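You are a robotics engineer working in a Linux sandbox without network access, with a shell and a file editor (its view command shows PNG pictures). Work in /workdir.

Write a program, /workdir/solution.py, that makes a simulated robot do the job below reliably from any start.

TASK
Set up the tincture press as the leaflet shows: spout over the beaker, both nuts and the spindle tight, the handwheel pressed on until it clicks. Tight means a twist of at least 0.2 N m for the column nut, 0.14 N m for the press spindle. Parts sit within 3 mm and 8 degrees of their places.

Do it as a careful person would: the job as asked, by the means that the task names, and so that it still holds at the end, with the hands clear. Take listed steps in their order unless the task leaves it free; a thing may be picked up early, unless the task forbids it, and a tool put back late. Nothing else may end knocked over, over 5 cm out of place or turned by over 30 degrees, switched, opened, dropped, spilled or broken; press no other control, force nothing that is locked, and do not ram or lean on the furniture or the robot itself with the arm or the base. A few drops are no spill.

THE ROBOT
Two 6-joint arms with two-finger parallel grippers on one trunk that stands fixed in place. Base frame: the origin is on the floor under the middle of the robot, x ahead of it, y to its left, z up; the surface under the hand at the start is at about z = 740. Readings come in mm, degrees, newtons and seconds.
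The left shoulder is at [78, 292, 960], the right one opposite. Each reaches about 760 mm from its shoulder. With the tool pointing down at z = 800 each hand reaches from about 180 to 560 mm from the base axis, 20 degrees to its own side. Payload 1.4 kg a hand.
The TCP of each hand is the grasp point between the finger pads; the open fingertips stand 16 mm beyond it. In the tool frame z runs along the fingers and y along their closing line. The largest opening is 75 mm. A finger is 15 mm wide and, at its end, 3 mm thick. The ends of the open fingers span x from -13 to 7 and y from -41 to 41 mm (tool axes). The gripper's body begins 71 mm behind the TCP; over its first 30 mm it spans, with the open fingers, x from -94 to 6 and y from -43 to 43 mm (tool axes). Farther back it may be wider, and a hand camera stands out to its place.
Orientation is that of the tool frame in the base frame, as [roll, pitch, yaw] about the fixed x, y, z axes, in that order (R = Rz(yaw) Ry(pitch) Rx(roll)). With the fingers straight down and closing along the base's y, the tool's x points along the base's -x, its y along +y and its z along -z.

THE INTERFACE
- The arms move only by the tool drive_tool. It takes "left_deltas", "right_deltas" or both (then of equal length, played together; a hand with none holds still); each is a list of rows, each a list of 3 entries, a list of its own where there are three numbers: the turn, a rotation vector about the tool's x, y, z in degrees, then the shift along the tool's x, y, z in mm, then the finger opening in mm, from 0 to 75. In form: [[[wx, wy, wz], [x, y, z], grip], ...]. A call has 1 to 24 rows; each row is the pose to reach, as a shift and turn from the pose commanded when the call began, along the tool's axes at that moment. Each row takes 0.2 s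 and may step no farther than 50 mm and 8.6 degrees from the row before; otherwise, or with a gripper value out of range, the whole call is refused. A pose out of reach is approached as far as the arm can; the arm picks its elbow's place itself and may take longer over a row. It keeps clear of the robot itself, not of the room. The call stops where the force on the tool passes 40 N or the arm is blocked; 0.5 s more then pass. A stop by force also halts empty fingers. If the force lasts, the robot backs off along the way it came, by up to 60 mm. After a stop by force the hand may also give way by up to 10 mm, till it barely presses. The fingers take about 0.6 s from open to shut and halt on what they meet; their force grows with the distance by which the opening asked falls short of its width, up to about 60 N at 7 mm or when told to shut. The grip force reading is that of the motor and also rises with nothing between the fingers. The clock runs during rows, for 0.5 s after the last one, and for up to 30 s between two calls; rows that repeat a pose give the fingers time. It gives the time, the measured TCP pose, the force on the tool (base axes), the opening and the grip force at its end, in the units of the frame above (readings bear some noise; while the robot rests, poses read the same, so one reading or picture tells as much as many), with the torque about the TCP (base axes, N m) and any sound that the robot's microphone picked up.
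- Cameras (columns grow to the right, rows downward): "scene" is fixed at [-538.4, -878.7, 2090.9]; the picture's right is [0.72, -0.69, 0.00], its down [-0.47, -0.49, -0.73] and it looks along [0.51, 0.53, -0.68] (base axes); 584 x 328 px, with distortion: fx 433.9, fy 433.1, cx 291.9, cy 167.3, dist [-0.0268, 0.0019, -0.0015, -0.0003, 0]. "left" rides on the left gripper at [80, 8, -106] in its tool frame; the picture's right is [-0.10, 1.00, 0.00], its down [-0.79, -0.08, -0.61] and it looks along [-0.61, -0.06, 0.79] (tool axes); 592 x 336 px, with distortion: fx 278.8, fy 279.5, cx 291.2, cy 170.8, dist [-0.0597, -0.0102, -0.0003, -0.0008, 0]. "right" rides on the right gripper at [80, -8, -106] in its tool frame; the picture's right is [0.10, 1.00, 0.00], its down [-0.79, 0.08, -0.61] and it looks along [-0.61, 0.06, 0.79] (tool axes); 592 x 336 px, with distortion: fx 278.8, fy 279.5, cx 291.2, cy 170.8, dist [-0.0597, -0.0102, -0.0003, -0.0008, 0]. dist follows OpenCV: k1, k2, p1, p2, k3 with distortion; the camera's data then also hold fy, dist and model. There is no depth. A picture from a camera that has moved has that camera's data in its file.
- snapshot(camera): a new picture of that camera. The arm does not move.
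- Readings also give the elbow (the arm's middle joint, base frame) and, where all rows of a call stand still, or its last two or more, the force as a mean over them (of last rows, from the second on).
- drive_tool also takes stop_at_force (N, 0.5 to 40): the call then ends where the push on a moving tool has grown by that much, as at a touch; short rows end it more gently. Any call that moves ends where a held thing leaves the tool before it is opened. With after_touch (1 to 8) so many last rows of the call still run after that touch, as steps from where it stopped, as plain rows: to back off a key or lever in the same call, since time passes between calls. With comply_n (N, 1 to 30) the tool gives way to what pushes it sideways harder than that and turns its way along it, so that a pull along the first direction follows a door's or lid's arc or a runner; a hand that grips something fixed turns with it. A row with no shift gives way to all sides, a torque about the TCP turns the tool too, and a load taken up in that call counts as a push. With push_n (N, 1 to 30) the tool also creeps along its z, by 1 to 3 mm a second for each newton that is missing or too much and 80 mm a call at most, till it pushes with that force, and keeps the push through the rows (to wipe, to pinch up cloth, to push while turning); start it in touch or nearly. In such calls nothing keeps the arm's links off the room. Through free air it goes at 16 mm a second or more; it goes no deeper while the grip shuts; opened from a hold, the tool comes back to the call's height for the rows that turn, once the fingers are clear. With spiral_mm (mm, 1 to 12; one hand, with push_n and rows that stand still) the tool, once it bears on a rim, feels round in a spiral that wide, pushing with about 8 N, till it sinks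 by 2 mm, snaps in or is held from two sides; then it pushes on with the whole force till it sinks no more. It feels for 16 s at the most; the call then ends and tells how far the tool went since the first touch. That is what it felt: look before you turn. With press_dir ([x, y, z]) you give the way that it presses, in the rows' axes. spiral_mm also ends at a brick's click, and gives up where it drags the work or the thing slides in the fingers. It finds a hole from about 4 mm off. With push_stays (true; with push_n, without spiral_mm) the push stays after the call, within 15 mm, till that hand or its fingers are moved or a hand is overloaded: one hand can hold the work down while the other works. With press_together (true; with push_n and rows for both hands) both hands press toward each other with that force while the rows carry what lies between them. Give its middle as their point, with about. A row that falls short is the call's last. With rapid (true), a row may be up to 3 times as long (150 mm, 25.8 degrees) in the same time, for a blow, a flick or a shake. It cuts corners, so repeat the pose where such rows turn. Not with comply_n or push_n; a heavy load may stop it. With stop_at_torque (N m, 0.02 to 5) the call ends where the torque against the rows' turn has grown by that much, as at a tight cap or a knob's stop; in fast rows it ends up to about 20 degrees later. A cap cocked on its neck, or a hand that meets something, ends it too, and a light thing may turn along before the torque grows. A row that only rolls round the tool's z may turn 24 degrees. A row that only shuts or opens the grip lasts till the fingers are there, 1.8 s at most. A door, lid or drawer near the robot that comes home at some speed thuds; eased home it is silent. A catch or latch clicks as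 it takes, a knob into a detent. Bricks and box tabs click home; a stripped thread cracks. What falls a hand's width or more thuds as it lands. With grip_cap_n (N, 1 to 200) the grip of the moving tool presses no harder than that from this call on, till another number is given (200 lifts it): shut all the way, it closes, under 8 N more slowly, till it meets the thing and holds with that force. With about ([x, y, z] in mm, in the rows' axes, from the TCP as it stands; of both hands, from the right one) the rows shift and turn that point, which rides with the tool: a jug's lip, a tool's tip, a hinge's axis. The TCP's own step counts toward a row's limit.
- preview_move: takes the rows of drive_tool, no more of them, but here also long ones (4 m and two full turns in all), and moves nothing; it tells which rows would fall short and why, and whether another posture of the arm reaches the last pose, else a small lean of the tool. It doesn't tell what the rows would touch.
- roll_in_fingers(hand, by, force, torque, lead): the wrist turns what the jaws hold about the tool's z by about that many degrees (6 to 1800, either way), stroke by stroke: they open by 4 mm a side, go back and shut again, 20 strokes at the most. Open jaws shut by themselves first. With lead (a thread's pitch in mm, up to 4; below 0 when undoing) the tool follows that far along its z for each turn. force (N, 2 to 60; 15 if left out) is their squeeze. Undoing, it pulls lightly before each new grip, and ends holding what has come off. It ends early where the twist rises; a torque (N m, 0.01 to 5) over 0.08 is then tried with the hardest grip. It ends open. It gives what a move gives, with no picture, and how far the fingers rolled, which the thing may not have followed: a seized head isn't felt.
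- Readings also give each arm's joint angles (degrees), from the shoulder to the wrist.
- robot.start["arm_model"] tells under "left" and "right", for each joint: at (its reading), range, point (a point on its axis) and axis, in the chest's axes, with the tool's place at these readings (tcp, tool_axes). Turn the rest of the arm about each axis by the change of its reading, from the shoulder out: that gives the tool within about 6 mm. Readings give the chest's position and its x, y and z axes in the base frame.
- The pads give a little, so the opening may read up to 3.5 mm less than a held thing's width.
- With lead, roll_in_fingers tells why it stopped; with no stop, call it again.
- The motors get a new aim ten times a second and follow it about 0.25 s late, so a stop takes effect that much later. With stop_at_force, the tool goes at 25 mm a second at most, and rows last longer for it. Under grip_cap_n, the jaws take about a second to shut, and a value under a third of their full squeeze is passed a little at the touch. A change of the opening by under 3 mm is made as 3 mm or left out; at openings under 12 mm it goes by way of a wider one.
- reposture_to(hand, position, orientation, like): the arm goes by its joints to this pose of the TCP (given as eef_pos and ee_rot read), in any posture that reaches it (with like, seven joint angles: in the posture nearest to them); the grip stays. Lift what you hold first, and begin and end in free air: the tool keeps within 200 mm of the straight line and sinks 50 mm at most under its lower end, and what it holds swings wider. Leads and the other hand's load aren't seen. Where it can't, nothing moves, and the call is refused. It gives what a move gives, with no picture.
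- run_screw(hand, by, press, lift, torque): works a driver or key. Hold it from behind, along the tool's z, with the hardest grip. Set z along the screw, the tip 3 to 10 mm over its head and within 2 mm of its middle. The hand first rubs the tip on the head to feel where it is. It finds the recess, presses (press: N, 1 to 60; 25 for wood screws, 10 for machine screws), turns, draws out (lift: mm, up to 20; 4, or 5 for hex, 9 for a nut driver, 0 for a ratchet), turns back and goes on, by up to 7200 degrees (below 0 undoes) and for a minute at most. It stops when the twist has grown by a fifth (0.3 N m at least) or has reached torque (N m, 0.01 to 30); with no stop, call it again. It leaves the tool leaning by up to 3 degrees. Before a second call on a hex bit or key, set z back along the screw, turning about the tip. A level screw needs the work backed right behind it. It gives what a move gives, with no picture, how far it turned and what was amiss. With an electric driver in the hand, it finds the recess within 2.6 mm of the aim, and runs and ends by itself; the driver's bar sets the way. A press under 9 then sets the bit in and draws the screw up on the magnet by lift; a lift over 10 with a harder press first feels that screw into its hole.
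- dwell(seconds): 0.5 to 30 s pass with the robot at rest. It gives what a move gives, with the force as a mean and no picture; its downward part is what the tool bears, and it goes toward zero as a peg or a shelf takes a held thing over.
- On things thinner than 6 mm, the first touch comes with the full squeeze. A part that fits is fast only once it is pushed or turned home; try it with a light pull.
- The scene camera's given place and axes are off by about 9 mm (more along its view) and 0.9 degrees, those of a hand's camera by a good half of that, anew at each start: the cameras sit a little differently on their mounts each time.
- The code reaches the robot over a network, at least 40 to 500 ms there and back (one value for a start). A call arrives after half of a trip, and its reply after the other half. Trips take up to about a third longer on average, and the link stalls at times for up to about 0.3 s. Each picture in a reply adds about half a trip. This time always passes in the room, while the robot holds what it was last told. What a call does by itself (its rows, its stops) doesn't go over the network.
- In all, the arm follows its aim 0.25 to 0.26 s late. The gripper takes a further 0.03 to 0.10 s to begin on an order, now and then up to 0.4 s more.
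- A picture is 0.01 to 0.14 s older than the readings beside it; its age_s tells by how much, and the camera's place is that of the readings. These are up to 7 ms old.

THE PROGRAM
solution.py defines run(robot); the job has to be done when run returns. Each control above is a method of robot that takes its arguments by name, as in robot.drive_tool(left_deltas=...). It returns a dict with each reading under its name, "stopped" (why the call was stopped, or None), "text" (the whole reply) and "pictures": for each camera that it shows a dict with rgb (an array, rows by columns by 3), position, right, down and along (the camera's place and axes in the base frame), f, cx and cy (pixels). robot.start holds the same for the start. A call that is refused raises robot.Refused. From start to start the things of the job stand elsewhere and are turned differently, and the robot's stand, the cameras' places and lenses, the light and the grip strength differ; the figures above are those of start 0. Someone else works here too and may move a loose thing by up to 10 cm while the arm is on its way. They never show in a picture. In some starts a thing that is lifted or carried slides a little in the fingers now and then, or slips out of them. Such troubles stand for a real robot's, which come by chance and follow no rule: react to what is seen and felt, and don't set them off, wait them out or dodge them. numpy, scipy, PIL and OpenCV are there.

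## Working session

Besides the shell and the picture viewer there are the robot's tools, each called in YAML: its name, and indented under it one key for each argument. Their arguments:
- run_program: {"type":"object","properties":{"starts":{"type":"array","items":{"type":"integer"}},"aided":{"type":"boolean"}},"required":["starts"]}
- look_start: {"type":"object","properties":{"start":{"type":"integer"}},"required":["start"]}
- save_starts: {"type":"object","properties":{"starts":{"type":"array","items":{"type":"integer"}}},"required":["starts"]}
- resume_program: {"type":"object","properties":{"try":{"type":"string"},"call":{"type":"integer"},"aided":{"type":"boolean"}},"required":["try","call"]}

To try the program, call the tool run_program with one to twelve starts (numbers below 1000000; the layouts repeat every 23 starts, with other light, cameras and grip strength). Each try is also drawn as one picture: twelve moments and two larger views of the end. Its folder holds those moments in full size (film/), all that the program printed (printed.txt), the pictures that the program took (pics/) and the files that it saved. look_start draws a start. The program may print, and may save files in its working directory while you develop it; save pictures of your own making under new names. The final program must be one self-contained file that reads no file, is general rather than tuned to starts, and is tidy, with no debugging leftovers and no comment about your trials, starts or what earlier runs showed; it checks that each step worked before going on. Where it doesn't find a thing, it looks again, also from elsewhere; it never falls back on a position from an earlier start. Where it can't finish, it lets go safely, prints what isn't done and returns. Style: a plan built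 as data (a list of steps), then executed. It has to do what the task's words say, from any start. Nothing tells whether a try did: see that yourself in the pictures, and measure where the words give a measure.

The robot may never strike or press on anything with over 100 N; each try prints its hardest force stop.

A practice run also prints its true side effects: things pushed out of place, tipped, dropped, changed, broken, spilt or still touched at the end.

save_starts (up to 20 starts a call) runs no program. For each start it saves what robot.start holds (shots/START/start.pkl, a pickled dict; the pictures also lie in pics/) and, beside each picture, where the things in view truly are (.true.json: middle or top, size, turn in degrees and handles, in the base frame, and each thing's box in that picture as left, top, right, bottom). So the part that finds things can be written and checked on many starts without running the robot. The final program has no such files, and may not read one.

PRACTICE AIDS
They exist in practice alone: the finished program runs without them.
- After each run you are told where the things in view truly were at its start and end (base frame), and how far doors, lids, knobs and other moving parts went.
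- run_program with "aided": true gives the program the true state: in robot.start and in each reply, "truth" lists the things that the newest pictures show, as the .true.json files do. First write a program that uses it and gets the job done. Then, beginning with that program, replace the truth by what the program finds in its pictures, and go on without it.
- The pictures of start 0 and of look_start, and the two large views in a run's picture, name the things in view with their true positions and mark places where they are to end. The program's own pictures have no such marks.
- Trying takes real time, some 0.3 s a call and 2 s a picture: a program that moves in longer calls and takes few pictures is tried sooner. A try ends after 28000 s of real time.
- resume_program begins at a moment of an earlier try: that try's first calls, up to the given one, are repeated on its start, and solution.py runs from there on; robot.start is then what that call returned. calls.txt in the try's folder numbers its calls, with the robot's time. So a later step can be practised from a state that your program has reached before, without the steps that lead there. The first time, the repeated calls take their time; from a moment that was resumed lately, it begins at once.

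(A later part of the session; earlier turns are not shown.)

```bash
cd /workdir && cat src/a_geometry.py src/b_shapes.py
```

```text
import functools
import itertools
import math
import time
from dataclasses import dataclass, field

import cv2
import numpy as np
from scipy.linalg import block_diag
from scipy.optimize import least_squares
from scipy.spatial.transform import Rotation

# ---------------------------------------------------------------- geometry (mm, degrees)

TABLE = 740.0
UP = np.array([0.0, 0.0, 1.0])
DOWN = np.diag([-1.0, 1.0, -1.0])


def spin(axis, angle):
    """The turn round a coordinate axis. Like most helpers here, it also takes arrays."""
    a, i, j = np.radians(angle), (axis + 1) % 3, (axis + 2) % 3
    R = np.zeros(a.shape + (3, 3))
    R[..., axis, axis] = 1
    R[..., i, i] = R[..., j, j] = np.cos(a)
    R[..., j, i], R[..., i, j] = np.sin(a), -np.sin(a)
    return R


rot_x, rot_y, rot_z = (functools.partial(spin, axis) for axis in range(3))


def rot(vector):
    return cv2.Rodrigues(np.radians(np.asarray(vector, float)))[0]


def rotvec(R):
    return Rotation.from_matrix(R).as_rotvec(degrees=True)


def pose(R=np.eye(3), p=np.zeros(3)):
    T = np.zeros(np.broadcast_shapes(R.shape[:-2], np.shape(p)[:-1]) + (4, 4))
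    T[..., :3, :3], T[..., :3, 3], T[..., 3, 3] = R, p, 1
    return T


def inverse(T):
    return np.linalg.inv(T)


def apply(T, points):
    if np.ndim(points) == 1:
        return T[..., :3, :3] @ points + T[..., :3, 3]
    return points @ np.swapaxes(T[..., :3, :3], -1, -2) + T[..., None, :3, 3]


def shifted(T, by):
    return pose(T[..., :3, :3], T[..., :3, 3] + by)


def raised(T, by):
    return shifted(T, np.multiply.outer(by, UP))


def turned(T, angle, about):
    """T after a turn round the vertical through a point."""
    R = rot_z(angle)
    return pose(R, about - R @ about) @ T


def between(A, B, t):
    return pose(A[:3, :3] @ rot(rotvec(A[:3, :3].T @ B[:3, :3]) * t), A[:3, 3] * (1 - t) + B[:3, 3] * t)


def on_table(x, y, yaw=0.0):
    return pose(rot_z(yaw), [x, y, TABLE])


def hand_pose(p, yaw, pitch):
    """The fingers close level and point `pitch` off straight down, towards `yaw`."""
    return pose(rot_z(yaw) @ rot_y(np.negative(pitch)) @ DOWN, p)


def wrap(angle, period=360.0):
    return (angle + period / 2) % period - period / 2


def bearing(v):
    return np.degrees(np.arctan2(v[..., 1], v[..., 0]))


def heading(angle):
    return rot_z(angle)[..., 0]


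def yaw_of(T):
    return bearing(T[..., :3, 0])


def tilt_of(T):
    return np.degrees(np.arccos(np.clip(T[..., 2, 2], -1, 1)))


def norm(v):
    return np.sqrt(np.square(v).sum(-1))


def unit(v):
    return v / (norm(v)[..., None] + 1e-9)


def grid(*axes):
    return np.stack(np.meshgrid(*axes, indexing="ij"), -1).reshape(-1, len(axes))


def span(half, step):
    n = int(half / step + 1e-6)
    return np.arange(-n, n + 1) * step


# ---------------------------------------------------------------- arm kinematics

SIGN = {"left": 1, "right": -1}
LOW = np.array([-148.0, -88, 2, -88, 2, -118])
HIGH = np.array([173.0, 118, 175, 88, 178, 118])
UPPER_ARM, FOREARM, WRIST = 264.0, np.array([245.0, 0, 60]), 74.0
HAND = np.array([44.0, 0, 166.3])


def shoulder(side):
    return np.array([60.0, 300.0 * SIGN[side], 960.0])


def chain(side, q):
    """A point on each joint's axis, the axes, and the tool's pose."""
    s = SIGN[side]
    A1 = rot_z(-s * q[..., 0])
    A2 = A1 @ rot_y(q[..., 1])
    A3 = A2 @ rot_y(q[..., 2] - 90)
    A4 = A3 @ rot_y(q[..., 3] - 90)
    A5 = A4 @ rot_x(s * (q[..., 4] - 90))
    R = A5 @ rot_z(s * q[..., 5]) @ DOWN
    p2 = shoulder(side) + 20 * A1[..., 0]
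    p3 = p2 + UPPER_ARM * A2[..., 2]
    p4 = p3 + A3 @ FOREARM
    p5 = p4 - WRIST * A4[..., 2]
    axes = [-s * A1[..., 2], A1[..., 1], A1[..., 1], A1[..., 1], s * A4[..., 0], s * A5[..., 2]]
    return np.stack([p2 - 20 * A1[..., 0], p2, p3, p4, p5, p5], -2), np.stack(axes, -2), pose(R, p5 + R @ HAND)


def forward(side, q):
    return chain(side, q)[2]


def solve(side, T):
    """The joint angles for a tool pose. Where it is too far away, the elbow comes out stretched."""
    s = SIGN[side]
    w = T[..., :3, 3] - T[..., :3, :3] @ HAND - shoulder(side)
    azimuth = bearing(w)
    M = rot_z(-azimuth) @ T[..., :3, :3] @ DOWN
    lean = np.arctan2(M[..., 0, 2], M[..., 2, 2])
    swing = np.arcsin(np.clip(-M[..., 1, 2], -1, 1))
    roll = np.arctan2(M[..., 1, 0], M[..., 1, 1])
    r, z = norm(w[..., :2]) - 20 + WRIST * np.sin(lean), w[..., 2] + WRIST * np.cos(lean)
    fore = norm(FOREARM)
    bend = np.arccos(np.clip((r * r + z * z - UPPER_ARM ** 2 - fore ** 2) / (2 * UPPER_ARM * fore), -1, 1))
    q2 = np.degrees(np.arctan2(r, z) - np.arctan2(fore * np.sin(bend), UPPER_ARM + fore * np.cos(bend)))
    q3 = np.degrees(bend + math.atan2(FOREARM[2], FOREARM[0]))
    return np.stack([-s * azimuth, q2, q3, np.degrees(lean) + 180 - q2 - q3,
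                     90 + s * np.degrees(swing), s * np.degrees(roll)], -1)


def slack(q):
    """How many degrees the joints are from their limits and the elbow from being stretched."""
    return np.minimum(np.minimum(q - LOW, HIGH - q).min(-1), 0.6 * (q[..., 2] - 24))


def twists(side, q, about):
    """Per degree of each joint: the shift of a point riding on the tool, and the tool's turn."""
    points, axes, _ = chain(side, q)
    return np.vstack([np.radians(np.cross(axes, about - points)).T, axes.T])




# ---------------------------------------------------------------- shapes of the parts

def circle(r, z, at, step):
    n = max(10, int(2 * math.pi * r / step))
    a = (np.arange(n) + 0.5) * 2 * math.pi / n
    return (np.c_[at[0] + r * np.cos(a), at[1] + r * np.sin(a), np.full(n, z)],
            np.c_[-np.sin(a), np.cos(a), np.zeros(n)])


def segment(a, b, step):
    a, b = np.asarray(a, float), np.asarray(b, float)
    n = max(2, int(norm(b - a) / step))
    return a + (b - a) * ((np.arange(n) + 0.5) / n)[:, None], np.tile((b - a) / norm(b - a), (n, 1))


@dataclass
class Drum:
    """A cylinder along the part's z. `shows` names its plain edges: top, bottom, sides."""
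    r: float
    z0: float
    z1: float
    shows: str = "tbs"
    at: tuple = (0.0, 0.0)
    hollow: bool = False
    wire = False

    def edges(self, eye, step):
        found = [circle(self.r, z, self.at, step) for z, key in ((self.z1, "t"), (self.z0, "b")) if key in self.shows]
        if "s" in self.shows:
            away = eye[:2] - self.at
            half = math.degrees(math.acos(min(1.0, self.r / max(norm(away), 1e-6))))
            for angle in (bearing(away) - half, bearing(away) + half):
                foot = np.r_[self.at, 0.0] + self.r * heading(angle)
                found.append(segment(foot + self.z0 * UP, foot + self.z1 * UP, step))
        return found

    def hides(self, points, rays, near):
        o = points[:, :2] - self.at
        a, b = (rays[:, :2] ** 2).sum(1), (o * rays[:, :2]).sum(1)
        disc = b * b - a * ((o * o).sum(1) - (self.r - 0.3) ** 2)
        root = np.sqrt(np.maximum(disc, 0))
        enter, leave = (-b - root) / a, (-b + root) / a
        za, zb = (self.z0 + 0.3 - points[:, 2]) / rays[:, 2], (self.z1 - 0.3 - points[:, 2]) / rays[:, 2]
        low, high = np.maximum(np.minimum(za, zb), near), np.minimum(np.maximum(za, zb), 1)
        if self.hollow:
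            return (disc > 0) & (((enter > low) & (enter < high)) | ((leave > low) & (leave < high)))
        return (disc > 0) & (np.maximum(enter, low) < np.minimum(leave, high))

    def distance(self, points):
        radial = norm(points[:, :2] - self.at) - self.r
        if self.hollow:
            radial = np.abs(radial + 0.7) - 0.7
        axial = np.maximum(self.z0 - points[:, 2], points[:, 2] - self.z1)
        return np.hypot(np.maximum(radial, 0), np.maximum(axial, 0)) + np.minimum(np.maximum(radial, axial), 0)

    def skin(self):
        return [circle(self.r, z, self.at, 8)[0] for z in np.linspace(self.z0, self.z1, 2 + int((self.z1 - self.z0) / 20))]

    def corners(self):
        return grid([self.at[0] - self.r, self.at[0] + self.r], [self.at[1] - self.r, self.at[1] + self.r],
                    [self.z0, self.z1])


@dataclass
class Box:
    low: tuple
    high: tuple
    shows: bool = True
    wire = False

    def edges(self, eye, step):
        pairs = itertools.combinations(self.corners(), 2) if self.shows else ()
        return [segment(a, b, step) for a, b in pairs if np.count_nonzero(a != b) == 1]

    def hides(self, points, rays, near):
        a, b = (np.add(self.low, 0.3) - points) / rays, (np.subtract(self.high, 0.3) - points) / rays
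        return np.maximum(np.minimum(a, b).max(1), near) < np.minimum(np.maximum(a, b).min(1), 1)

    def distance(self, points):
        out = np.maximum(self.low - points, points - self.high)
        return norm(np.maximum(out, 0)) + np.minimum(out.max(1), 0)

    def skin(self):
        return [self.corners()] + [points for points, _ in Box(self.low, self.high).edges(None, 10)]

    def corners(self):
        return grid(*zip(self.low, self.high))


@dataclass
class Ring:
    """A circle drawn on a part: the edge of a hole, or the middle of a thin wire."""
    r: float
    z: float
    at: tuple = (0.0, 0.0)
    wire: bool = False
    near_half: bool = False

    def edges(self, eye, step):
        points, directions = circle(self.r, self.z, self.at, min(step, self.r / 3))
        seen = ((points[:, :2] - self.at) * (eye - points)[:, :2]).sum(1) > (0 if self.near_half else -np.inf)
        return [(points[seen], directions[seen])]


@dataclass
class Line:
    a: tuple
    b: tuple
    wire: bool = False

    def edges(self, eye, step):
        return [segment(self.a, self.b, step)]


class Shape:
    def __init__(self, *pieces, step=3.0):
        self.pieces, self.step = pieces, step
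        self.solids = [p for p in pieces if isinstance(p, (Drum, Box))]
        corners = np.vstack([p.corners() for p in self.solids])
        self.low, self.high = corners.min(0), corners.max(0)
        self.middle = (self.low + self.high) / 2
        self.radius = norm(self.high - self.low) / 2
        self.height = self.high[2]
        self.skin = np.vstack([points for solid in self.solids for points in solid.skin()])

    def outline(self, eye):
        """Points on the edges as seen from `eye`, their directions, and which are wires."""
        found = [(p, d, np.full(len(p), piece.wire)) for piece in self.pieces for p, d in piece.edges(eye, self.step)]
        return tuple(np.concatenate(column) for column in zip(*found))

    def hides(self, eye, points):
        rays = eye - points
        rays[np.abs(rays) < 1e-6] = 1e-6
        near = 1 / norm(rays)
        return np.any([solid.hides(points, rays, near) for solid in self.solids], axis=0)

    def distance(self, points):
        return np.min([solid.distance(points) for solid in self.solids], axis=0)


PEDESTAL = (0.0, 22.0)
BEAKER_RING = (0.0, -45.5)
COLUMNS = ((72.0, 22.0), (-72.0, 22.0))
BOARD_TOP, PEDESTAL_TOP, COLUMN_TOP, STUD_TOP = 18.0, 64.0, 178.5, 205.0

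SHAPES = {
    "base": Shape(Box((-100, -78, 0), (100, 78, BOARD_TOP)), Drum(42, BOARD_TOP, PEDESTAL_TOP, "bs", PEDESTAL),
                  Ring(40.5, 65.6, PEDESTAL, True), Ring(23.1, 19.9, BEAKER_RING, True),
                  *[piece for at in COLUMNS for piece in (
                      Drum(12.4, BOARD_TOP, 23.7, "t", at), Drum(7.7, 26, COLUMN_TOP, "ts", at),
                      Drum(3.9, COLUMN_TOP, STUD_TOP, "ts", at))], step=4.0),
    "beaker": Shape(Drum(20, 0, 39.6, hollow=True), Ring(20, 31.9, near_half=True), Ring(20, 35.7, near_half=True)),
    "pan": Shape(Drum(38, 0, 22, "s", hollow=True), Ring(38, 0, near_half=True), Ring(36.7, 1.6),
                 Ring(37.4, 21.6, wire=True), Box((-7, -62, 5), (7, -38, 6.5), False),
                 Line((-6.3, -61.8, 5.7), (6.3, -61.8, 5.7), True),
                 *[line for x in (-6.3, 6.3) for line in (
                     Line((x, -38, 13.8), (x, -61.8, 13.8), True), Line((x, -61.8, 13.8), (x, -61.8, 5), True),
                     Line((1.1 * x, -38, 5), (1.1 * x, -61.8, 5)))], step=2.5),
    "plate": Shape(Drum(26.3, 0.3, 10, "tb"), Ring(3.8, 9.7)),
    "basket": Shape(Drum(29, 0, 70, "bs", hollow=True), Ring(28.4, 70, wire=True)),
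    "herb": Shape(Drum(23.7, 1, 47), Ring(24, 24, wire=True, near_half=True)),
    "piston": Shape(Drum(26.4, 0, 12), Drum(10.8, 12, 29.5, "ts")),
    "block": Shape(Drum(22, 0, 24), Ring(7.6, 24)),
    "bar": Shape(Box((-88, -15, 0), (88, 15, 17.8)), Drum(13.8, 17.8, 22, "tb"), Ring(8.2, 22),
                 Ring(4.3, 17.8, (72, 0)), Ring(4.3, 17.8, (-72, 0))),
    "nut": Shape(Drum(13.9, 4, 14), Drum(8.5, 0, 4, ""), Ring(4.0, 14), step=2.0),
    "spindle": Shape(Drum(6.2, 0, 58, "bs"), Drum(13, 58, 73), Drum(3.7, 73, 84.7, "ts"), step=2.0),
    "wheel": Shape(Drum(28.8, 6, 18), Drum(12, 0, 6, "")),
    "rest": Shape(Box((-32, -32, 0), (32, 32, 34)), Ring(7, 34)),
}

# Straight edges of the left gripper's fingers with the jaws shut; the right one is its mirror image.
FINGER_EDGES = np.array([
    [-8.36, -0.12, 13.25, -43.27, -1.68, -27.13], [7.11, -2.64, 12.95, 6.61, -7.1, -9.8],
    [7.1, -8.47, -15.53, 6.92, -22.85, -49.58], [3.0, -24.25, -62.44, -10.0, -24.28, -62.4],
    [-7.64, 0.12, 12.42, -36.09, 1.47, -20.13], [7.04, 3.04, 13.08, 6.91, 6.75, -7.13],
    [7.08, 7.59, -12.45, 6.64, 20.31, -41.87], [5.44, 24.47, -50.0, 4.77, 25.06, -63.89]])
FINGER_DARK_SIDE = np.array([1, -1, -1, -1, -1, 1, 1, 1])
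FINGER_HULLS = (
    [[7, 0, 16], [-8, 0, 16], [7, 3, 16], [7, 7, -10], [-29, 0, -10], [-29, 4, -10]],
    [[7, 7, -10], [7, 0, -10], [-29, 0, -10], [7, 24, -47], [6, 25, -66], [-60, 0, -47], [-30, 25, -66],
     [-60, 0, -66], [6, 0, -66]])


def gripper_hulls(side, opening):
    """Convex pieces of the gripper, in the tool's frame."""
    half = opening / 2
    hulls = [(np.array(hull, float) + [0, half, 0]) * [1, way, 1] for hull in FINGER_HULLS for way in (1, -1)]
    hulls.append(grid([-10, 7], [half - 33, half + 20], [-76, -65]) * [1, SIGN[side], 1])
    hulls.append(grid([-60, 6], [-43, 43], [-100, -75]))
    return hulls


@functools.lru_cache(maxsize=None)
def gripper_balls(side, opening):
    """The gripper as balls (x, y, z, radius in the tool's frame), with a margin that grows away from the tips."""
    points = np.vstack([np.linspace(a, b, 2 + int(norm(a - b) / 5)) for hull in gripper_hulls(side, opening)[:4]
                        for a, b in itertools.combinations(hull, 2)])
    cells = np.floor(points / np.where(points[:, 2:] > -12, [6, 3, 6], [13, 9, 13]))
    points = points[np.unique(cells, axis=0, return_index=True)[1]]
    fingers = np.c_[points, np.interp(-points[:, 2], [0, 60], [0, 6])]
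    body = np.c_[grid([-70, -44, -18], [-20, 20], [-96]), np.full(6, 32)]
    return np.vstack([fingers, body, [[-44, 0, -135, 50], [-44, 0, -170, 48], [30, 0, -122, 24], [58, 0, -120, 24],
                                      [87, 8 * SIGN[side], -115, 34]]])


def arm_balls(side, q, opening):
    """Middles and radii of balls that cover an arm, for each of the postures."""
    points, _, tool = chain(side, q)
    hand = gripper_balls(side, round(opening))
    links = [np.linspace(points[..., k, :], points[..., k + 1, :], n, axis=-2) for k, n in ((1, 6), (2, 7), (3, 2))]
    radii = np.r_[0, np.full(5, 60), np.full(7, 52), np.full(2, 48), hand[:, 3]]
    return np.concatenate(links + [apply(tool, hand[:, :3])], -2), radii


PLATFORM = Shape(Box((-80, -450, 850), (162, 450, 895)))
```

```bash
cd /workdir && cat src/c_vision.py src/d_belief.py
```

```text
# ---------------------------------------------------------------- pictures

def picture_pose(picture):
    return pose(np.c_[picture["right"], picture["down"], picture["along"]], picture["position"])


def screw_motion(x):
    return pose(rot(x[3:]), x[:3])


@dataclass(eq=False)
class Stance:
    """An arm at rest: its joints as read, and by how much they truly differ just now."""
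    arm: object
    joints: np.ndarray
    opening: float
    play: np.ndarray = field(default_factory=lambda: np.zeros(6))

    def nudge(self, step):
        self.play = self.play + step

    def true_joints(self):
        return self.joints + self.arm.offset + self.play

    def tool(self):
        return forward(self.arm.side, self.true_joints())

    def hulls(self):
        """Convex pieces of the arm's links and of its hand, in the base frame."""
        points, _, tool = chain(self.arm.side, self.true_joints())
        cube = grid(*[(-1.0, 1.0)] * 3)
        links = [np.vstack([a + cube * r, b + cube * r]) for a, b, r in zip(points[1:4], points[2:5], (56, 44, 36))]
        own = gripper_hulls(self.arm.side, self.opening) + [grid([-94, 6], [-48, 48], [-170, -71]),
                                                            grid([0, 95], [-22, 22], [-130, -92])]
        return links, [apply(tool, hull) for hull in own]


@dataclass(eq=False)
class Mount:
    """A camera's pose on its gripper."""
    local: np.ndarray

    def nudge(self, step):
        self.local = self.local @ screw_motion(step)


@dataclass(eq=False)
class Thing:
    """A part. `local` is its pose on its parent: the table (None), another thing, or an arm."""
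    kind: str
    local: np.ndarray
    parent: object = None
    support: float = 0.0

    def nudge(self, step):
        self.local = self.local @ pose(p=self.shape.middle) @ screw_motion(step) @ pose(p=-self.shape.middle)

    @property
    def shape(self):
        return SHAPES[self.kind]

    @property
    def pose(self):
        return self.local if self.parent is None else self.parent.pose @ self.local

    @property
    def position(self):
        return self.pose[:3, 3]

    @property
    def middle(self):
        return apply(self.pose, self.shape.middle)


class View:
    """A picture from a hand's camera."""

    def __init__(self, picture, stance):
        self.stance, self.arm, self.rgb = stance, stance.arm, picture["rgb"]
        self.image = cv2.GaussianBlur(self.rgb.astype(np.float32), (0, 0), 0.6)
        self.focal = np.array([picture["f"], picture.get("fy", picture["f"])])
        self.centre = np.array([picture["cx"], picture["cy"]])
        self.lens = picture.get("dist", [0.0] * 5)
        self.size = np.array(self.rgb.shape[1::-1])
        self.covered = np.zeros(self.rgb.shape[:2], np.uint8)
        self.edge_maps = {}

    def camera(self):
        return self.stance.tool() @ self.arm.mount.local

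    def project(self, points):
        """Pixels of points given in the camera's frame."""
        z = np.maximum(points[..., 2], 1.0)
        x, y = points[..., 0] / z, points[..., 1] / z
        r = np.minimum(x * x + y * y, 2.4)
        k1, k2, p1, p2, k3 = self.lens
        gain = 1 + r * (k1 + r * (k2 + r * k3))
        return np.stack([x * gain + 2 * p1 * x * y + p2 * (r + 2 * x * x),
                         y * gain + p1 * (r + 2 * y * y) + 2 * p2 * x * y], -1) * self.focal + self.centre

    def pixels(self, points):
        return self.project(apply(inverse(self.camera()), points))

    def cover_robot(self, other):
        """Marks what the gripper and the arms hide."""
        self.covered[:] = 0
        to_camera = inverse(self.camera())
        hulls = [apply(self.stance.tool(), hull) for hull in gripper_hulls(self.arm.side, self.stance.opening)]
        hulls += self.stance.hulls()[0][:1] + sum(other.hulls(), [])
        hulls += [grid([100, 162], [y, y + 50], [850, 895]) for y in range(-450, 450, 50)]
        for hull in hulls:
            points = apply(to_camera, hull)
            if points[:, 2].max() > 10:
                points[:, 2] = np.maximum(points[:, 2], 10)
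                corners = np.clip(self.project(points), -5000, 5000).round().astype(np.int32)
                cv2.fillConvexPoly(self.covered, cv2.convexHull(corners), 1)
        self.covered = cv2.dilate(self.covered, np.ones((7, 7), np.uint8))

    def index(self, uv):
        ij = np.clip(uv + 0.5, 0, self.size - 1).astype(int)
        return ij[..., 1], ij[..., 0]

    def shows(self, uv):
        return (uv > 3).all(-1) & (uv < self.size - 4).all(-1) & (self.covered[self.index(uv)] == 0)

    def sample(self, uv, image=None):
        image = self.image if image is None else image
        found = cv2.remap(image, uv.reshape(len(uv), -1, 2).astype(np.float32), None, cv2.INTER_LINEAR,
                          borderMode=cv2.BORDER_REPLICATE)
        return found.reshape(uv.shape[:-1] + image.shape[2:])

    def linearise(self, to_camera, points, directions):
        """Pixels of edge points, the edges' normals, and how the pixels move with the points."""
        local = apply(to_camera, points)
        uv = self.project(local)
        moves = (self.project(local[:, None] + 0.05 * to_camera[:3, :3].T) - uv[:, None]) / 0.05
        along = unit(np.einsum("nik,ni->nk", moves, directions))
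        return uv, along[:, ::-1] * [1, -1], moves

    def find_edges(self, uv, normals, wire, reach):
        """How far along its normal each edge lies from where it is expected, and how clear it is."""
        steps = np.arange(-reach - 2, reach + 2.01, 0.5)
        along = normals[:, ::-1] * [1, -1]
        profile = self.sample(uv[:, None, None] + steps[:, None, None] * normals[:, None, None]
                              + np.array([-1.5, 0, 1.5])[:, None] * along[:, None, None]).mean(2)
        step_edge = norm(profile[:, 5:-3] - profile[:, 3:-5])
        line = 0.6 * norm(profile[:, 4:-4] - (profile[:, 8:] + profile[:, :-8]) / 2)
        strength, steps = np.where(wire[:, None], line, step_edge), steps[4:-4]
        peak = np.zeros(strength.shape, bool)
        peak[:, 1:-1] = (strength[:, 1:-1] >= strength[:, :-2]) & (strength[:, 1:-1] > strength[:, 2:])
        best = np.clip((np.sqrt(strength) * peak * np.exp(-(steps / reach) ** 2)).argmax(1), 1, len(steps) - 2)
        rows = np.arange(len(best))
        a, b, c = strength[rows, best - 1], strength[rows, best], strength[rows, best + 1]
        shift = steps[best] + 0.25 * (a - c) / np.minimum(a - 2 * b + c, -1e-6) * peak[rows, best]
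        return shift, np.clip((b / (3 + 0.05 * profile.mean((1, 2))) - 0.7) / 1.5, 0, 1) * peak[rows, best]

    def edge_score(self, uv, normals, blur):
        """How much the picture looks like an edge with that normal near those pixels, up to 1."""
        if blur not in self.edge_maps:
            smooth = cv2.GaussianBlur(self.image, (0, 0), 0.7)
            level = 8 * (2 + 0.04 * cv2.GaussianBlur(smooth.mean(2), (0, 0), 3))
            gx, gy = cv2.Sobel(smooth, -1, 1, 0), cv2.Sobel(smooth, -1, 0, 1)
            xx, xy, yy = ((a * b).sum(2) / level ** 2 for a, b in ((gx, gx), (gx, gy), (gy, gy)))
            power = [xx * c * c + 2 * xy * c * s + yy * s * s for c, s, _ in heading(np.arange(8) * 22.5).tolist()]
            maps = np.array([p / (1 + p) for p in power], np.float32)
            maps = (maps - 0.8 * np.roll(maps, 4, 0)) * (self.covered == 0)
            maps = np.array([cv2.GaussianBlur(m, (0, 0), blur) for m in maps])
            maps[:, [0, -1]] = maps[:, :, [0, -1]] = 0
            self.edge_maps[blur] = (maps * 120).astype(np.int8)
        sector = np.round(np.arctan2(normals[..., 1], normals[..., 0]) * 8 / math.pi).astype(int) % 8
        return self.edge_maps[blur][(sector, *self.index(uv))] / np.float32(120)

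    def outline(self, thing, others=()):
        """The edges of a thing that this view should show, in the thing's own frame."""
        camera, T = self.camera(), thing.pose
        eye = camera[:3, 3]
        points, directions, wire = thing.shape.outline(apply(inverse(T), eye))
        world = apply(T, points)
        local = apply(inverse(camera), world)
        seen = (local[:, 2] > 30) & self.shows(self.project(local))
        sight = thing.middle - eye
        for other in [thing] + [other for other in others if other is not thing]:
            to_other = other.middle - eye
            aside = norm(to_other - sight * np.clip(to_other @ sight / (sight @ sight), 0, 1))
            if seen.any() and aside < thing.shape.radius + other.shape.radius:
                to_local = inverse(other.pose)
                seen[seen] = ~other.shape.hides(apply(to_local, eye), apply(to_local, world[seen]))
        return points[seen], directions[seen], wire[seen]


def find_mount(views, nominal):
    """Where the camera truly sits on the gripper, from the outline of the fingers."""
    side = views[0].arm.side
    mirror = [1, SIGN[side], 1]

    def finger_points(view):
        lines = [(line.reshape(2, 3) + [0, np.sign(line[4]) * view.stance.opening / 2, 0]) * mirror
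                 for line in FINGER_EDGES]
        return (np.concatenate(c) for c in zip(*[segment(a, b, norm(b - a) / 14.5) for a, b in lines]))

    def mount(x):
        return pose(rot(x[3:]) @ nominal[:3, :3], nominal[:3, 3] + x[:3])

    shifts = grid(span(14, 1), span(10, 1), span(14, 1))
    score = np.zeros(len(shifts))
    for view in views[:3]:
        points, directions = (column[::2] for column in finger_points(view))
        normals = view.linearise(inverse(nominal), points, directions)[1]
        uv = view.project(apply(inverse(nominal), points - shifts[:, None]))
        grey = np.log(view.image.mean(2) + 15)
        contrast = view.sample(uv + 2 * normals, grey) - view.sample(uv - 2 * normals, grey)
        score += np.clip(contrast * SIGN[side] * np.repeat(FINGER_DARK_SIDE, 7), -0.6, 0.6).mean(1)
    x = np.r_[shifts[score.argmax()], 0, 0, 0]
    prior = np.array([5, 4, 5, 0.3, 0.3, 0.3]) ** -2.0
    for reach in (4, 3, 2, 2, 2):
        H, b = np.diag(prior), -prior * x
        for view in views:
            points, directions = finger_points(view)
            uv, normals, moves = view.linearise(inverse(mount(x)), points, directions)
            shift, clear = view.find_edges(uv, normals, np.zeros(len(uv), bool), reach)
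            slope = np.einsum("nik,nk->ni", moves, normals)
            J = -np.c_[slope, np.radians(np.cross(points - mount(x)[:3, 3], slope))]
            weight = clear * view.shows(uv) / (1 + (shift / (0.2 * reach)) ** 2) * 8 / len(views)
            H, b = H + J.T @ (J * weight[:, None]), b + J.T @ (weight * shift)
        x = x + np.linalg.solve(H, b)
    return mount(x)


# ---------------------------------------------------------------- what is known, and how well

PLAY = np.array([0.22, 0.2, 0.25, 0.3, 0.35, 0.25])
ON_TABLE = np.array([1, 1, 0.03, 0.03, 0.03, 1])


def offset_prior(side):
    """The joints' true angles differ from the readings in ways that turn the hand more than they shift it."""
    q = np.array([0.0, 16, 82, 82, 90, 0])
    J = twists(side, q, forward(side, q)[:3, 3]) / np.array([3, 3, 3, 2, 1.7, 3])[:, None]
    return inverse(J.T @ J)


def frame_twists(T, origin, about):
    """Per mm and degree along a frame's own axes: the shift of a point riding on it, and its turn."""
    R = T[:3, :3]
    return np.block([[R, np.radians(np.cross(R.T, about - origin)).T], [0 * R, R]])


class Belief:
    """A Kalman filter over the arms' errors and the things' poses, with six unknowns for each."""

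    def __init__(self):
        self.keys, self.P, self.things = [], np.zeros((0, 0)), []

    def block(self, key):
        first = 6 * self.keys.index(key)
        return slice(first, first + 6)

    def reset(self, key, spread):
        """Starts afresh on a key, with a covariance or six standard deviations."""
        self.forget(key)
        self.keys.append(key)
        self.P = block_diag(self.P, spread if np.ndim(spread) == 2 else np.diag(np.square(spread)))

    def forget(self, key):
        if key in self.keys:
            self.P = np.delete(np.delete(self.P, self.block(key), 0), self.block(key), 1)
            self.keys.remove(key)

    def loosen(self, key, spread, kept=1.0):
        block = self.block(key)
        self.P[block] *= kept
        self.P[:, block] *= kept
        self.P[block, block] += np.diag(np.square(spread))

    def follow(self, old, new):
        """The play in an arm's joints changes as it moves."""
        moved = norm(new.joints - old.joints)
        kept = math.exp(-moved / 60) * (1 - 0.3 * min(moved, 1))
        new.play = old.play * kept
        self.keys[self.keys.index(old)] = new
        self.loosen(new, PLAY * math.sqrt(1 - kept ** 2), kept)

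    def put(self, thing, parent, local, spread):
        thing.parent, thing.local = parent, local
        self.reset(thing, spread)
        if thing not in self.things:
            self.things.append(thing)

    def nudge(self, step):
        for key, part in zip(self.keys, step.reshape(-1, 6)):
            key.nudge(part)

    def influence(self, owner, about):
        """How each unknown shifts and turns a thing, a view or a stance at a point."""
        M = np.zeros((6, len(self.P)))
        if isinstance(owner, Thing):
            M[:, self.block(owner)] = frame_twists(owner.pose, owner.middle, about)
            M += self.influence(getattr(owner.parent, "stance", owner.parent), about)
        elif isinstance(owner, View):
            M[:, self.block(owner.arm.mount)] = frame_twists(owner.camera(), owner.camera()[:3, 3], about)
            M += self.influence(owner.stance, about)
        elif owner is not None:
            M[:, self.block(owner)] = M[:, self.block(owner.arm)] = twists(owner.arm.side, owner.true_joints(), about)
        return M

    def relation(self, view, thing):
        return self.influence(thing, thing.middle) - self.influence(view, thing.middle)

    def seek(self, view, thing, budget):
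        """The likeliest change of the unknowns that brings the thing's outline near edges, and its score."""
        points, directions, _ = view.outline(thing, self.things)
        if len(points) < 14:
            return 0.0, np.zeros(len(self.P))
        T, every, M = thing.pose, 1 + len(points) // 130, self.relation(view, thing)
        world = apply(T, points[::every])
        uv, normals, moves = view.linearise(inverse(view.camera()), world, directions[::every] @ T[:3, :3].T)
        moves = np.concatenate([moves, np.radians(np.cross((world - thing.middle)[..., None], moves, axis=1))], 1)
        root = np.linalg.cholesky(M @ self.P @ M.T + np.diag([0.3, 0.3, 0.3, 0.01, 0.01, 0.01]))
        _, sizes, axes = np.linalg.svd(np.einsum("nik,nk->ni", moves, normals) @ root, full_matrices=False)
        reach, step = 3.5 * sizes / math.sqrt(len(uv)), 1.0
        while np.prod(1 + 2 * np.floor(reach / step)) > budget:
            step *= 1.1
        trials = grid(*[span(3.5, 3.5 * step / r) for r in reach + 1e-9])
        trials = trials[norm(trials) < 4.5]
        motions = (trials @ axes @ root.T).astype(np.float32)
        shifts = np.tensordot(motions, moves.astype(np.float32), (1, 1))
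        score = view.edge_score(uv.astype(np.float32) + shifts, normals, 1.0 if step < 1.7 else 2.0).mean(1)
        score *= 1 - 0.012 * np.square(trials).sum(1)
        return score.max(), self.P @ M.T @ np.linalg.solve(root @ root.T, motions[score.argmax()])

    def match(self, view, thing, needed=0.4, guesses=None):
        """Lays the thing's outline on a picture's edges. Keeps the result where enough of it is met; tells how much."""
        before, tried = thing.local, []
        for thing.local in [before] if guesses is None else guesses:
            tried.append((*self.seek(view, thing, 12000 if guesses is None else 3000), thing.local))
        score, x, thing.local = max(tried, key=lambda entry: entry[0])
        if score <= 0:
            thing.local = before
            return 0.0
        self.nudge(x)
        for k, reach in enumerate((3, 3, 2, 2)):
            if k in (0, 2):
                outline = view.outline(thing, self.things)
            if len(outline[0]) < 8:
                support = 0.0
                break
            H, b, met = self.evidence(view, thing, *outline, reach)
            M = self.relation(view, thing)
            gain = self.P @ M.T @ inverse(np.eye(6) + H @ M @ self.P @ M.T)
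            step = gain @ (b + H @ M @ x) - x
            self.nudge(step)
            x += step
            support = met / max(len(outline[0]), 24)
        if support < needed:
            self.nudge(-x)
            thing.local = before
        else:
            P = self.P - gain @ H @ M @ self.P
            self.P = (P + P.T) / 2
        return support

    def let_slip(self, thing, amount=1.0):
        """A held thing may have slid and swung between the pads."""
        B = inverse(frame_twists(thing.local, apply(thing.local, thing.shape.middle), np.zeros(3)))
        block = self.block(thing)
        self.P[block, block] += amount ** 2 * B @ np.diag(np.square([0.6, 0.1, 0.6, 0.3, 1.5, 0.3])) @ B.T

    @staticmethod
    def evidence(view, thing, points, directions, wire, reach):
        """What a picture's edges say about a shift and turn of the thing, allowing for flaws of its model."""
        T, about, camera = thing.pose, thing.middle, view.camera()
        world = apply(T, points)
        uv, normals, moves = view.linearise(inverse(camera), world, directions @ T[:3, :3].T)
        shift, clear = view.find_edges(uv, normals, wire, reach)
        slope = np.einsum("nik,nk->ni", moves, normals)
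        J = np.c_[slope, np.radians(np.cross(world - about, slope))]
        weight = clear / (1 + (shift / (0.3 * reach)) ** 2) * 3 / math.sqrt(1 + len(points) / 60)
        H, b = J.T @ (J * weight[:, None]), J.T @ (weight * shift)
        sight = about - camera[:3, 3]
        blur = 0.1 + 0.0004 * norm(sight)
        flaws = block_diag(blur ** 2 * (np.eye(3) + np.outer(sight, sight) / thing.shape.radius ** 2 / 2),
                           (40 * blur / thing.shape.radius) ** 2 * np.eye(3))
        damping = inverse(np.eye(6) + H @ flaws)
        return damping @ H, damping @ b, np.count_nonzero((clear > 0.2) & (np.abs(shift) < 1.2))
```

```bash
cd /workdir && cat src/e_arms.py src/f_planning.py
```

```text
# ---------------------------------------------------------------- the arms

STICTION = np.array([0.5, 1.2, 1.05, 1.15, 0.78, 0.72])
DRAG = np.array([0.25, 0.7, 0.65, 0.7, 0.5, 0.5])
SAG = np.array([0, 0.15, 0.15, 0, 0, 0])
STIFFNESS = np.radians([80.0, 80, 80, 10, 10, 10])
ROWS = 24


class Setback(Exception):
    """A step did not turn out as meant."""


class Link:
    """The robot, with a clock that tells how long each call took."""

    def __init__(self, robot):
        self.robot, self.start = robot, robot.start
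        self.lead, self.took = robot.start["time_s"] - time.process_time(), 0.0

    def call(self, name, **arguments):
        began = time.process_time() + self.lead
        try:
            reply = getattr(self.robot, name)(**arguments)
        except self.robot.Refused as refusal:
            raise Setback(f"{name} was refused: {refusal}") from None
        if "time_s" in reply:
            self.lead, self.took = reply["time_s"] - time.process_time(), reply["time_s"] - began
        return reply


def read_joints(reply, side):
    R = Rotation.from_euler("xyz", reply[side + "_ee_rot"], degrees=True).as_matrix()
    return solve(side, pose(R, reply[side + "_eef_pos"]))


def row_length(A, B, shift, turn):
    angle = np.degrees(np.arccos(np.clip(((A[..., :3, :3] * B[..., :3, :3]).sum((-1, -2)) - 1) / 2, -1, 1)))
    return np.maximum(norm(A[..., :3, 3] - B[..., :3, 3]) / shift, angle / turn)


class Arm:
    """One arm. Poses given to it are true ones; it allows for its joints' offsets and friction."""

    def __init__(self, robot, side, belief):
        self.robot, self.side, self.belief = robot, side, belief
        self.offset, self.droop = np.zeros(6), np.zeros(6)
        self.stance = Stance(self, read_joints(robot.start, side), robot.start[side + "_opening"])
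        self.aim, self.grip = self.stance.joints, 75.0
        self.nominal = inverse(self.stance.tool()) @ picture_pose(robot.start["pictures"][side])
        self.mount = Mount(self.nominal)
        self.other = self.held = None
        belief.reset(self, offset_prior(side))
        belief.reset(self.stance, PLAY)
        belief.reset(self.mount, (0.5, 0.5, 0.7, 0.3, 0.3, 0.3))

    def nudge(self, step):
        self.offset = self.offset + step

    @property
    def pose(self):
        return self.stance.tool()

    @property
    def joints(self):
        return self.stance.joints

    @property
    def opening(self):
        return self.stance.opening

    @property
    def sag(self):
        """How far the joints rest beyond their aims, under the arm's weight and its load's."""
        load = 0 if self.held is None else self.strain(self.held.middle, -UP * HANDLING[self.held.kind].weight)
        return SAG + self.droop + load

    @property
    def friction(self):
        """The shoulder's friction grows with the reach."""
        reach = norm(self.pose[:2, 3] - shoulder(self.side)[:2])
        return np.array([1, 0.55 + reach / 900, 1, 1, 1, 1])

    def take_in(self, reply):
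        old, self.stance = self.stance, Stance(self, read_joints(reply, self.side), reply[self.side + "_opening"])
        self.belief.follow(old, self.stance)

    def joints_for(self, T):
        q = solve(self.side, T)
        if np.min(slack(q)) < -5:
            raise Setback("a pose is out of reach")
        return q - self.offset - self.stance.play

    def regain(self, q):
        """Gives the arm a known aim."""
        T = forward(self.side, q)
        self.take_in(self.robot.call(
            "reposture_to", hand=self.side, position=T[:3, 3].tolist(),
            orientation=Rotation.from_matrix(T[:3, :3]).as_euler("xyz", degrees=True).tolist()))
        self.aim = q

    def pace(self, waypoints, shift=45.0, turn=8.0):
        """Joint angles row by row along waypoints, easing in and out."""
        fine = np.vstack([waypoints[0]] + [np.linspace(a, b, 2 + int(np.abs(b - a).max() / 3))[1:]
                                           for a, b in zip(waypoints, waypoints[1:])])
        poses = forward(self.side, fine)
        covered = np.r_[0, np.cumsum(row_length(poses[:-1], poses[1:], shift, turn) + 1e-6)]
        steps = np.ones(math.ceil(covered[-1]) + (covered[-1] > 2))
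        if covered[-1] > 2:
            steps[[0, -1]] = 0.5
        marks = np.cumsum(steps) / steps.sum() * covered[-1]
        return list(np.array([np.interp(marks, covered, column) for column in fine.T]).T)

    def line(self, poses, shift=20.0, turn=8.0):
        """Rows that take the tool along straight lines through the poses."""
        path = [self.pose]
        for B in poses:
            A, n = path[-1], 1 + int(row_length(path[-1], B, 15, 4))
            path += [between(A, B, (k + 1) / n) for k in range(n)]
        return self.pace(self.joints_for(np.array(path)), shift, turn)

    def led(self, rows):
        """Rows whose aims lead each moving joint by its friction."""
        rates = np.diff([self.joints] + rows, axis=0)
        return list(rows - self.sag + DRAG * self.friction * np.clip(rates / 0.15, -1, 1))

    def shaken(self, q, size=1.6, rows=12):
        """Rows that shake the joints less and less, so that friction holds none of them off its aim."""
        swings = np.linspace(size, 0.7, rows) * np.cos(np.arange(rows) * math.pi / 2)
        return list(q - self.sag + np.outer(np.r_[swings, 0], STICTION * self.friction * [1, 1, -1, 1, 1, 1]))

    def strain(self, about, force=(0, 0, 0), torque=(0, 0, 0)):
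        """How far the aim must lie beyond the soft joints for the tool to give a force (N) and torque (N m)."""
        J = twists(self.side, self.stance.true_joints(), about)
        return (np.degrees(J[:3]).T @ force / 1000 + J[3:].T @ torque) / STIFFNESS

    def wrench(self, about):
        """The force and torque that the tool gives, from how far the joints lag."""
        J = twists(self.side, self.stance.true_joints(), about)
        return np.linalg.solve(np.vstack([np.degrees(J[:3]) / 1000, J[3:]]).T,
                               (self.aim + self.sag - self.joints) * STIFFNESS)

    def run(self, rows, grips=None, **options):
        """Plays rows of joint angles, with an opening for each or one for all."""
        return drive({self: (rows, grips)}, **options)

    def glide(self, *poses, speed=20.0, grip=None):
        rows = self.led(self.line(poses, speed))
        return self.run(rows + rows[-1:], grip)

    def settle(self, *poses, speed=20.0, size=1.6, grip=None):
        """Goes to a pose in free air as exactly as the arm can, and learns how it droops there."""
        rows = self.line(poses, speed)
        self.run(self.led(rows) + self.shaken(rows[-1], size), grip)
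        miss = self.joints - rows[-1]
        if np.abs(miss).max() < 0.8:
            self.droop = np.clip(self.droop + 0.5 * miss, -0.5, 0.5)
        return miss

    def push(self, T, about, force, speed=4.0, size=1.3):
        """Goes to a pose while bearing down on a point with a force, and shakes."""
        rows = [q + self.strain(about, -force * UP) for q in self.line([T], speed)]
        return self.run(self.led(rows) + self.shaken(rows[-1], size))

    def relax(self):
        """Takes the strain off the joints where they stand."""
        self.run(list(np.linspace(self.aim, self.joints - self.sag, 3)[1:]))

    def jaws(self, opening, rows=4, **options):
        return self.run([self.aim] * rows, opening, **options)

    def look(self):
        picture = self.robot.call("snapshot", camera=self.side)["pictures"][self.side]
        self.stance.joints = solve(self.side, picture_pose(picture) @ inverse(self.nominal))
        view = View(picture, self.stance)
        view.cover_robot(self.other.stance)
        return view


def drive(moves, **options):
    """Plays rows for one arm or both. Returns the replies' text."""
    plans = {}
    for arm, (rows, grips) in moves.items():
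        grips = np.broadcast_to(arm.grip if grips is None else grips, len(rows))
        plan, last = [], arm.aim
        for q, grip in zip(rows, grips):
            q = np.clip(q, LOW + 0.3, HIGH - 0.3)
            n = max(1, math.ceil(row_length(forward(arm.side, last), forward(arm.side, q), 49, 8.5)))
            n += n > 1
            plan += [(last + (q - last) * (k + 1) / n, float(np.clip(grip, 0, 75))) for k in range(n)]
            last = q
        plans[arm] = plan
    count = max(map(len, plans.values()))
    text = ""
    for first in range(0, count, ROWS):
        deltas = {}
        for arm, plan in plans.items():
            part = (plan + plan[-1:] * (count - len(plan)))[first:first + ROWS]
            back = inverse(forward(arm.side, arm.aim))
            steps = [(back @ forward(arm.side, q), grip) for q, grip in part]
            deltas[arm.side + "_deltas"] = [[rotvec(D[:3, :3]).tolist(), D[:3, 3].tolist(), grip] for D, grip in steps]
            arm.aim, arm.grip = part[-1]
        reply = arm.robot.call("drive_tool", **deltas, **options)
        text += reply["text"]
        for arm in plans:
            arm.take_in(reply)
        if reply["stopped"]:
            for arm in plans:
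                arm.aim = arm.joints
            raise Setback(reply["stopped"])
        if arm.robot.took < 0.2 * len(part) + 0.3:
            for arm in plans:
                arm.regain(arm.joints)
            raise Setback("the arm held back from the robot's body")
    return text


# ---------------------------------------------------------------- grips and free paths

ANY_TURN = np.arange(0, 360, 7.5)
PAD = np.array([[7.0, 0, -10], [7, 0, 16], [-8, 0, 16], [-29, 0, -10]])
PITCHES = np.arange(-20.0, 61, 5)


def pinch(tip_height, rise, pitches=PITCHES, at=(0.0, 0.0), yaw=0.0):
    """Hand poses with the tips at a height and the pads' middle, `rise` higher, on a vertical line."""
    hands = hand_pose(np.zeros(3), 0, pitches)
    rim = apply(hands, np.vstack([np.linspace(a, b, 60) for a, b in zip(PAD, np.roll(PAD, 1, 0))]))
    lowest = rim[..., 2].min(1)
    across = np.ma.masked_where(np.abs(rim[..., 2] - lowest[:, None] - rise) > 0.5, rim[..., 0])
    places = np.c_[-(across.min(1) + across.max(1)).data / 2, 0 * lowest, tip_height - lowest]
    return pose(rot_z(yaw), [*at, 0]) @ shifted(hands, places)


@dataclass
class Handling:
    """How a kind of part is held: hand poses in its frame, and the turns that leave it looking the same."""
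    grips: np.ndarray
    width: float
    force: float = 30.0
    weight: float = 0.4
    turns: tuple = tuple(ANY_TURN)
    gap: float = 20.0
    release: float = 10.0
    resting: np.ndarray = field(default_factory=pose)


HANDLING = {
    "beaker": Handling(pinch(18, 8), 40, force=12),
    "pan": Handling(np.vstack([pinch(7, 7, PITCHES[::2], 37.3 * heading(a)[:2], a + way)
                               for a in range(-45, 226, 15) for way in (90, -90)]), 1.5, turns=(0,), gap=22, release=13),
    "plate": Handling(pinch(2.5, 4), 53, gap=18, release=5),
    "basket": Handling(pinch(45, 8), 58, force=20, gap=17),
    "herb": Handling(pinch(34, 5), 48, force=6, weight=0.2),
    "piston": Handling(pinch(15, 6), 21.6),
    "block": Handling(pinch(6, 8), 44),
    "bar": Handling(np.vstack([pinch(3, 7, at=(x, 0)) for x in (0,)]), 30, force=60, weight=1.0,
                    turns=(0, 180)),
    "nut": Handling(pinch(3, 6), 28, force=60, weight=0.3),
    "spindle": Handling(np.vstack([hand_pose(65.5 * UP, yaw, way * np.arange(30.0, 141, 7.5)) @ pose(p=[2, 0, -8])
                                   for yaw, way in ((0, 1), (180, -1))]), 26,
                        force=60, weight=0.9, resting=pose(rot_y(-83), [0, 0, 6.5]) @ pose(rot_z(180))),
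    "wheel": Handling(pinch(4, 7), 58, force=60, gap=17),
}


def backed_off(T, by):
    """Hand poses drawn back and up, so that what was between the fingers stays in view."""
    return shifted(T, by * unit(0.5 * UP - T[..., :3, 2]))


class Room:
    """Judges postures and paths by their distance from the things, the table and the robot itself."""

    def __init__(self, things):
        self.things, self.beyond = things, None

    def mark_free(self):
        """Unknown furniture may stand anywhere but between the robot and the parts."""
        unknown = np.ones((200, 200), np.uint8)
        for thing in self.things:
            points = apply(thing.pose, thing.shape.skin)[:, :2]
            for side in SIGN if abs(thing.position[1]) < 150 else ["left" if thing.position[1] > 0 else "right"]:
                corners = np.vstack([points, shoulder(side)[:2], [0, 0]])
                cv2.fillConvexPoly(unknown, cv2.convexHull((corners[:, ::-1] / 10 + [100, 50]).astype(np.int32)), 0)
        self.beyond = 10 * cv2.distanceTransform(unknown, cv2.DIST_L2, 3)

    def outside(self, points):
        cells = np.clip(points[..., :2] / 10 + [50, 100], 0, 199).astype(int)
        return self.beyond[cells[..., 0], cells[..., 1]]

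    @staticmethod
    def gaps(points, radii, shape, T):
        """Per posture, the least distance of the balls from a shape."""
        near = norm(points - apply(T, shape.middle)) - radii < shape.radius + 40
        found = np.full(near.shape, 40.0)
        found[near] = shape.distance(apply(inverse(T), points[near])) - np.broadcast_to(radii, near.shape)[near]
        return found.min(-1)

    def clearances(self, side, q, opening, skip=(), load=None):
        """Per posture: the distances from the table, from unknown furniture, the platform and each thing."""
        points, radii = arm_balls(side, q, opening)
        if load is not None:
            points = np.concatenate([points, apply(forward(side, q), load)], -2)
            radii = np.r_[radii, np.zeros(len(load))]
        points, height = points.astype(np.float32), points[..., 2] - radii - TABLE
        room = np.maximum(70 + 0.45 * height - self.outside(points) - radii, height - 280)
        platform = self.gaps(points[:, 6:], (radii + np.where(radii > 34, 22, 6))[6:], PLATFORM, pose())
        return np.stack([height.min(-1), room.min(-1), platform]
                        + [self.gaps(points, radii, thing.shape, thing.pose)
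                           for thing in self.things if thing not in skip and not isinstance(thing.parent, Arm)], -1)

    def costs(self, side, stages, skip=()):
        """How awkward each candidate is. A stage is the candidates' hand poses, an opening and what is carried."""
        shape = stages[0][0].shape[:-2]
        postures = [solve(side, hands).reshape(-1, 6) for hands, _ in stages]
        least = np.min([slack(q) for q in postures], 0)
        costs = np.where(least > 4, 3 * np.exp(-least / 6) + ((postures[0][:, 4] - 90) / 70) ** 2, np.inf)
        open_ones = np.flatnonzero(np.isfinite(costs))
        for part in np.array_split(open_ones, 1 + len(open_ones) // 300) if len(open_ones) else ():
            gaps = np.min([self.clearances(side, q[part], opening, skip) for q, (_, opening) in zip(postures, stages)], 0)
            costs[part] += 2 * np.exp(-np.maximum(gaps[:, 2:], 0) / 6).sum(1) + np.maximum(-gaps[:, 1], 0) / 15
            costs[part[(gaps[:, 0] < 0.5) | (gaps[:, 2:].min(1) < 0.5)]] = np.inf
        return costs.reshape(shape)

    def table_costs(self, side, thing, places, grips):
        """For each place and grip: taking the thing from the table or setting it down."""
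        hands, handling = places[:, None] @ grips, HANDLING[thing.kind]
        opening = min(75, handling.width + handling.gap)
        return self.costs(side, [(T, opening) for T in (hands, raised(hands, 20), backed_off(hands, 35),
                                                        backed_off(hands, 70))], [thing])

    def seat_costs(self, side, thing, seats, grips, rise):
        """For each seat and grip: lowering the thing from `rise` above it and drawing the hand back."""
        hands, handling = seats[:, None] @ grips, HANDLING[thing.kind]
        opening = min(75, handling.width + handling.release)
        stages = (hands, raised(hands, rise), backed_off(hands, 15), backed_off(hands, 30))
        return self.costs(side, [(T, opening) for T in stages], [thing])

    def margins(self, arm, q, opening):
        load = None if arm.held is None else apply(arm.held.local, arm.held.shape.skin)
        gaps = self.clearances(arm.side, q, opening, load=load)
        gaps[:, 1] += 40
        own, radii = arm_balls(arm.side, q, opening)
        other, other_radii = arm_balls(arm.other.side, arm.other.stance.true_joints(), arm.other.opening)
        big, other_big = radii > 5, other_radii > 5
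        apart = norm(own[:, big, None] - other[other_big]) - radii[big, None] - other_radii[other_big]
        return np.minimum(gaps.min(1), apart.min((1, 2)) - 50)

    def vantage(self, arm, points):
        """A posture from which the arm's camera sees the points, from another side than the other hand's does."""
        target, other = points.mean(0), arm.other
        azimuth, elevation, distance, aside, below = grid(np.arange(0, 360, 15.0), [15, 28, 42], [260, 320, 390, 480],
                                                          [-24, 0, 24], [12, 20]).T
        eyes = target + distance[:, None] * (rot_z(azimuth) @ rot_y(-elevation))[..., 0]
        hands = hand_pose(np.zeros(3), azimuth + 180 + aside, 52 - elevation + below)
        q = solve(arm.side, shifted(hands, eyes - apply(hands, arm.mount.local[:3, 3])))
        across = np.abs(heading(azimuth - bearing(apply(other.pose, other.mount.local[:3, 3]) - target))[:, 1])
        costs = distance / 250 / (0.3 + across) + np.abs(elevation - 28) / 80 + np.exp(-slack(q) / 6) + norm(q - arm.joints) / 600
        order = [k for k in np.argsort(costs) if slack(q[k]) > 5][:400]
        balls, radii = arm_balls(other.side, other.stance.true_joints(), other.opening)
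        best = (np.inf, None)
        for k in order:
            if costs[k] < best[0] and self.margins(arm, q[k][None], 0)[0] > 25:
                rays = unit(eyes[k] - points)[:, None]
                to_balls = balls - points[:, None]
                along = np.clip((to_balls * rays).sum(-1), 0, distance[k])
                hidden = (norm(to_balls - along[..., None] * rays) < 0.8 * radii + 3).any(1)
                for thing in self.things:
                    to_local = inverse(thing.pose)
                    hidden |= thing.shape.hides(apply(to_local, eyes[k]), apply(to_local, points + 16 * rays[:, 0]))
                best = min(best, (costs[k] + 3 * hidden.mean(), k))
        return None if best[1] is None else q[best[1]]

    def route(self, arm, goal, opening):
        """The shortest of some paths through the joints' space that keeps clear of everything."""
        start = arm.stance.true_joints()
        ends = forward(arm.side, np.array([start, goal]))[:, :3, 3]
        at_ends = np.minimum(self.margins(arm, np.array([start, goal]), opening), 30)
        lifts = np.array([[0, a, b, -a - b, 0, 0] for a, b in (
            (0, 0), (-8, 4), (-12, 0), (-18, 10), (-22, 0), (0, -14), (-12, -14), (-32, 22), (-35, 5), (-55, 30),
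            (-55, 10), (-25, -20), (-75, 40))])
        nodes = [np.clip(q + lifts, LOW + 3, HIGH - 3) for q in (start, goal)]
        nodes[0][0], nodes[1][0] = start, goal

        @functools.lru_cache(maxsize=None)
        def shortfall(a, b):
            qa, qb = nodes[a[0]][a[1]], nodes[b[0]][b[1]]
            q = np.linspace(qa, qb, 2 + int(np.abs(qb - qa).max() / 2.5))
            wanted = np.minimum((at_ends + 0.2 * norm(forward(arm.side, q)[:, None, :3, 3] - ends)).min(1), 33) - 4
            return (wanted - self.margins(arm, q, opening)).max()

        def waypoints(path):
            return [nodes[end][k] for end, k in path]

        def flaw(path):
            worst = 0.0
            for leg in (0, 2, 1):
                worst = max(worst, shortfall(path[leg], path[leg + 1]) if worst < 12 else 0)
            return worst

        paths = [((0, 0), (0, a), (1, b), (1, 0)) for a in range(len(lifts)) for b in range(len(lifts))]
        paths.sort(key=lambda path: norm(np.diff(waypoints(path), axis=0)).sum())
        best = next((path for path in paths if flaw(path) <= 0), None) or min(paths, key=flaw)
        if flaw(best) >= 12:
            raise Setback("no free path")
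        return np.array(waypoints(best))
```

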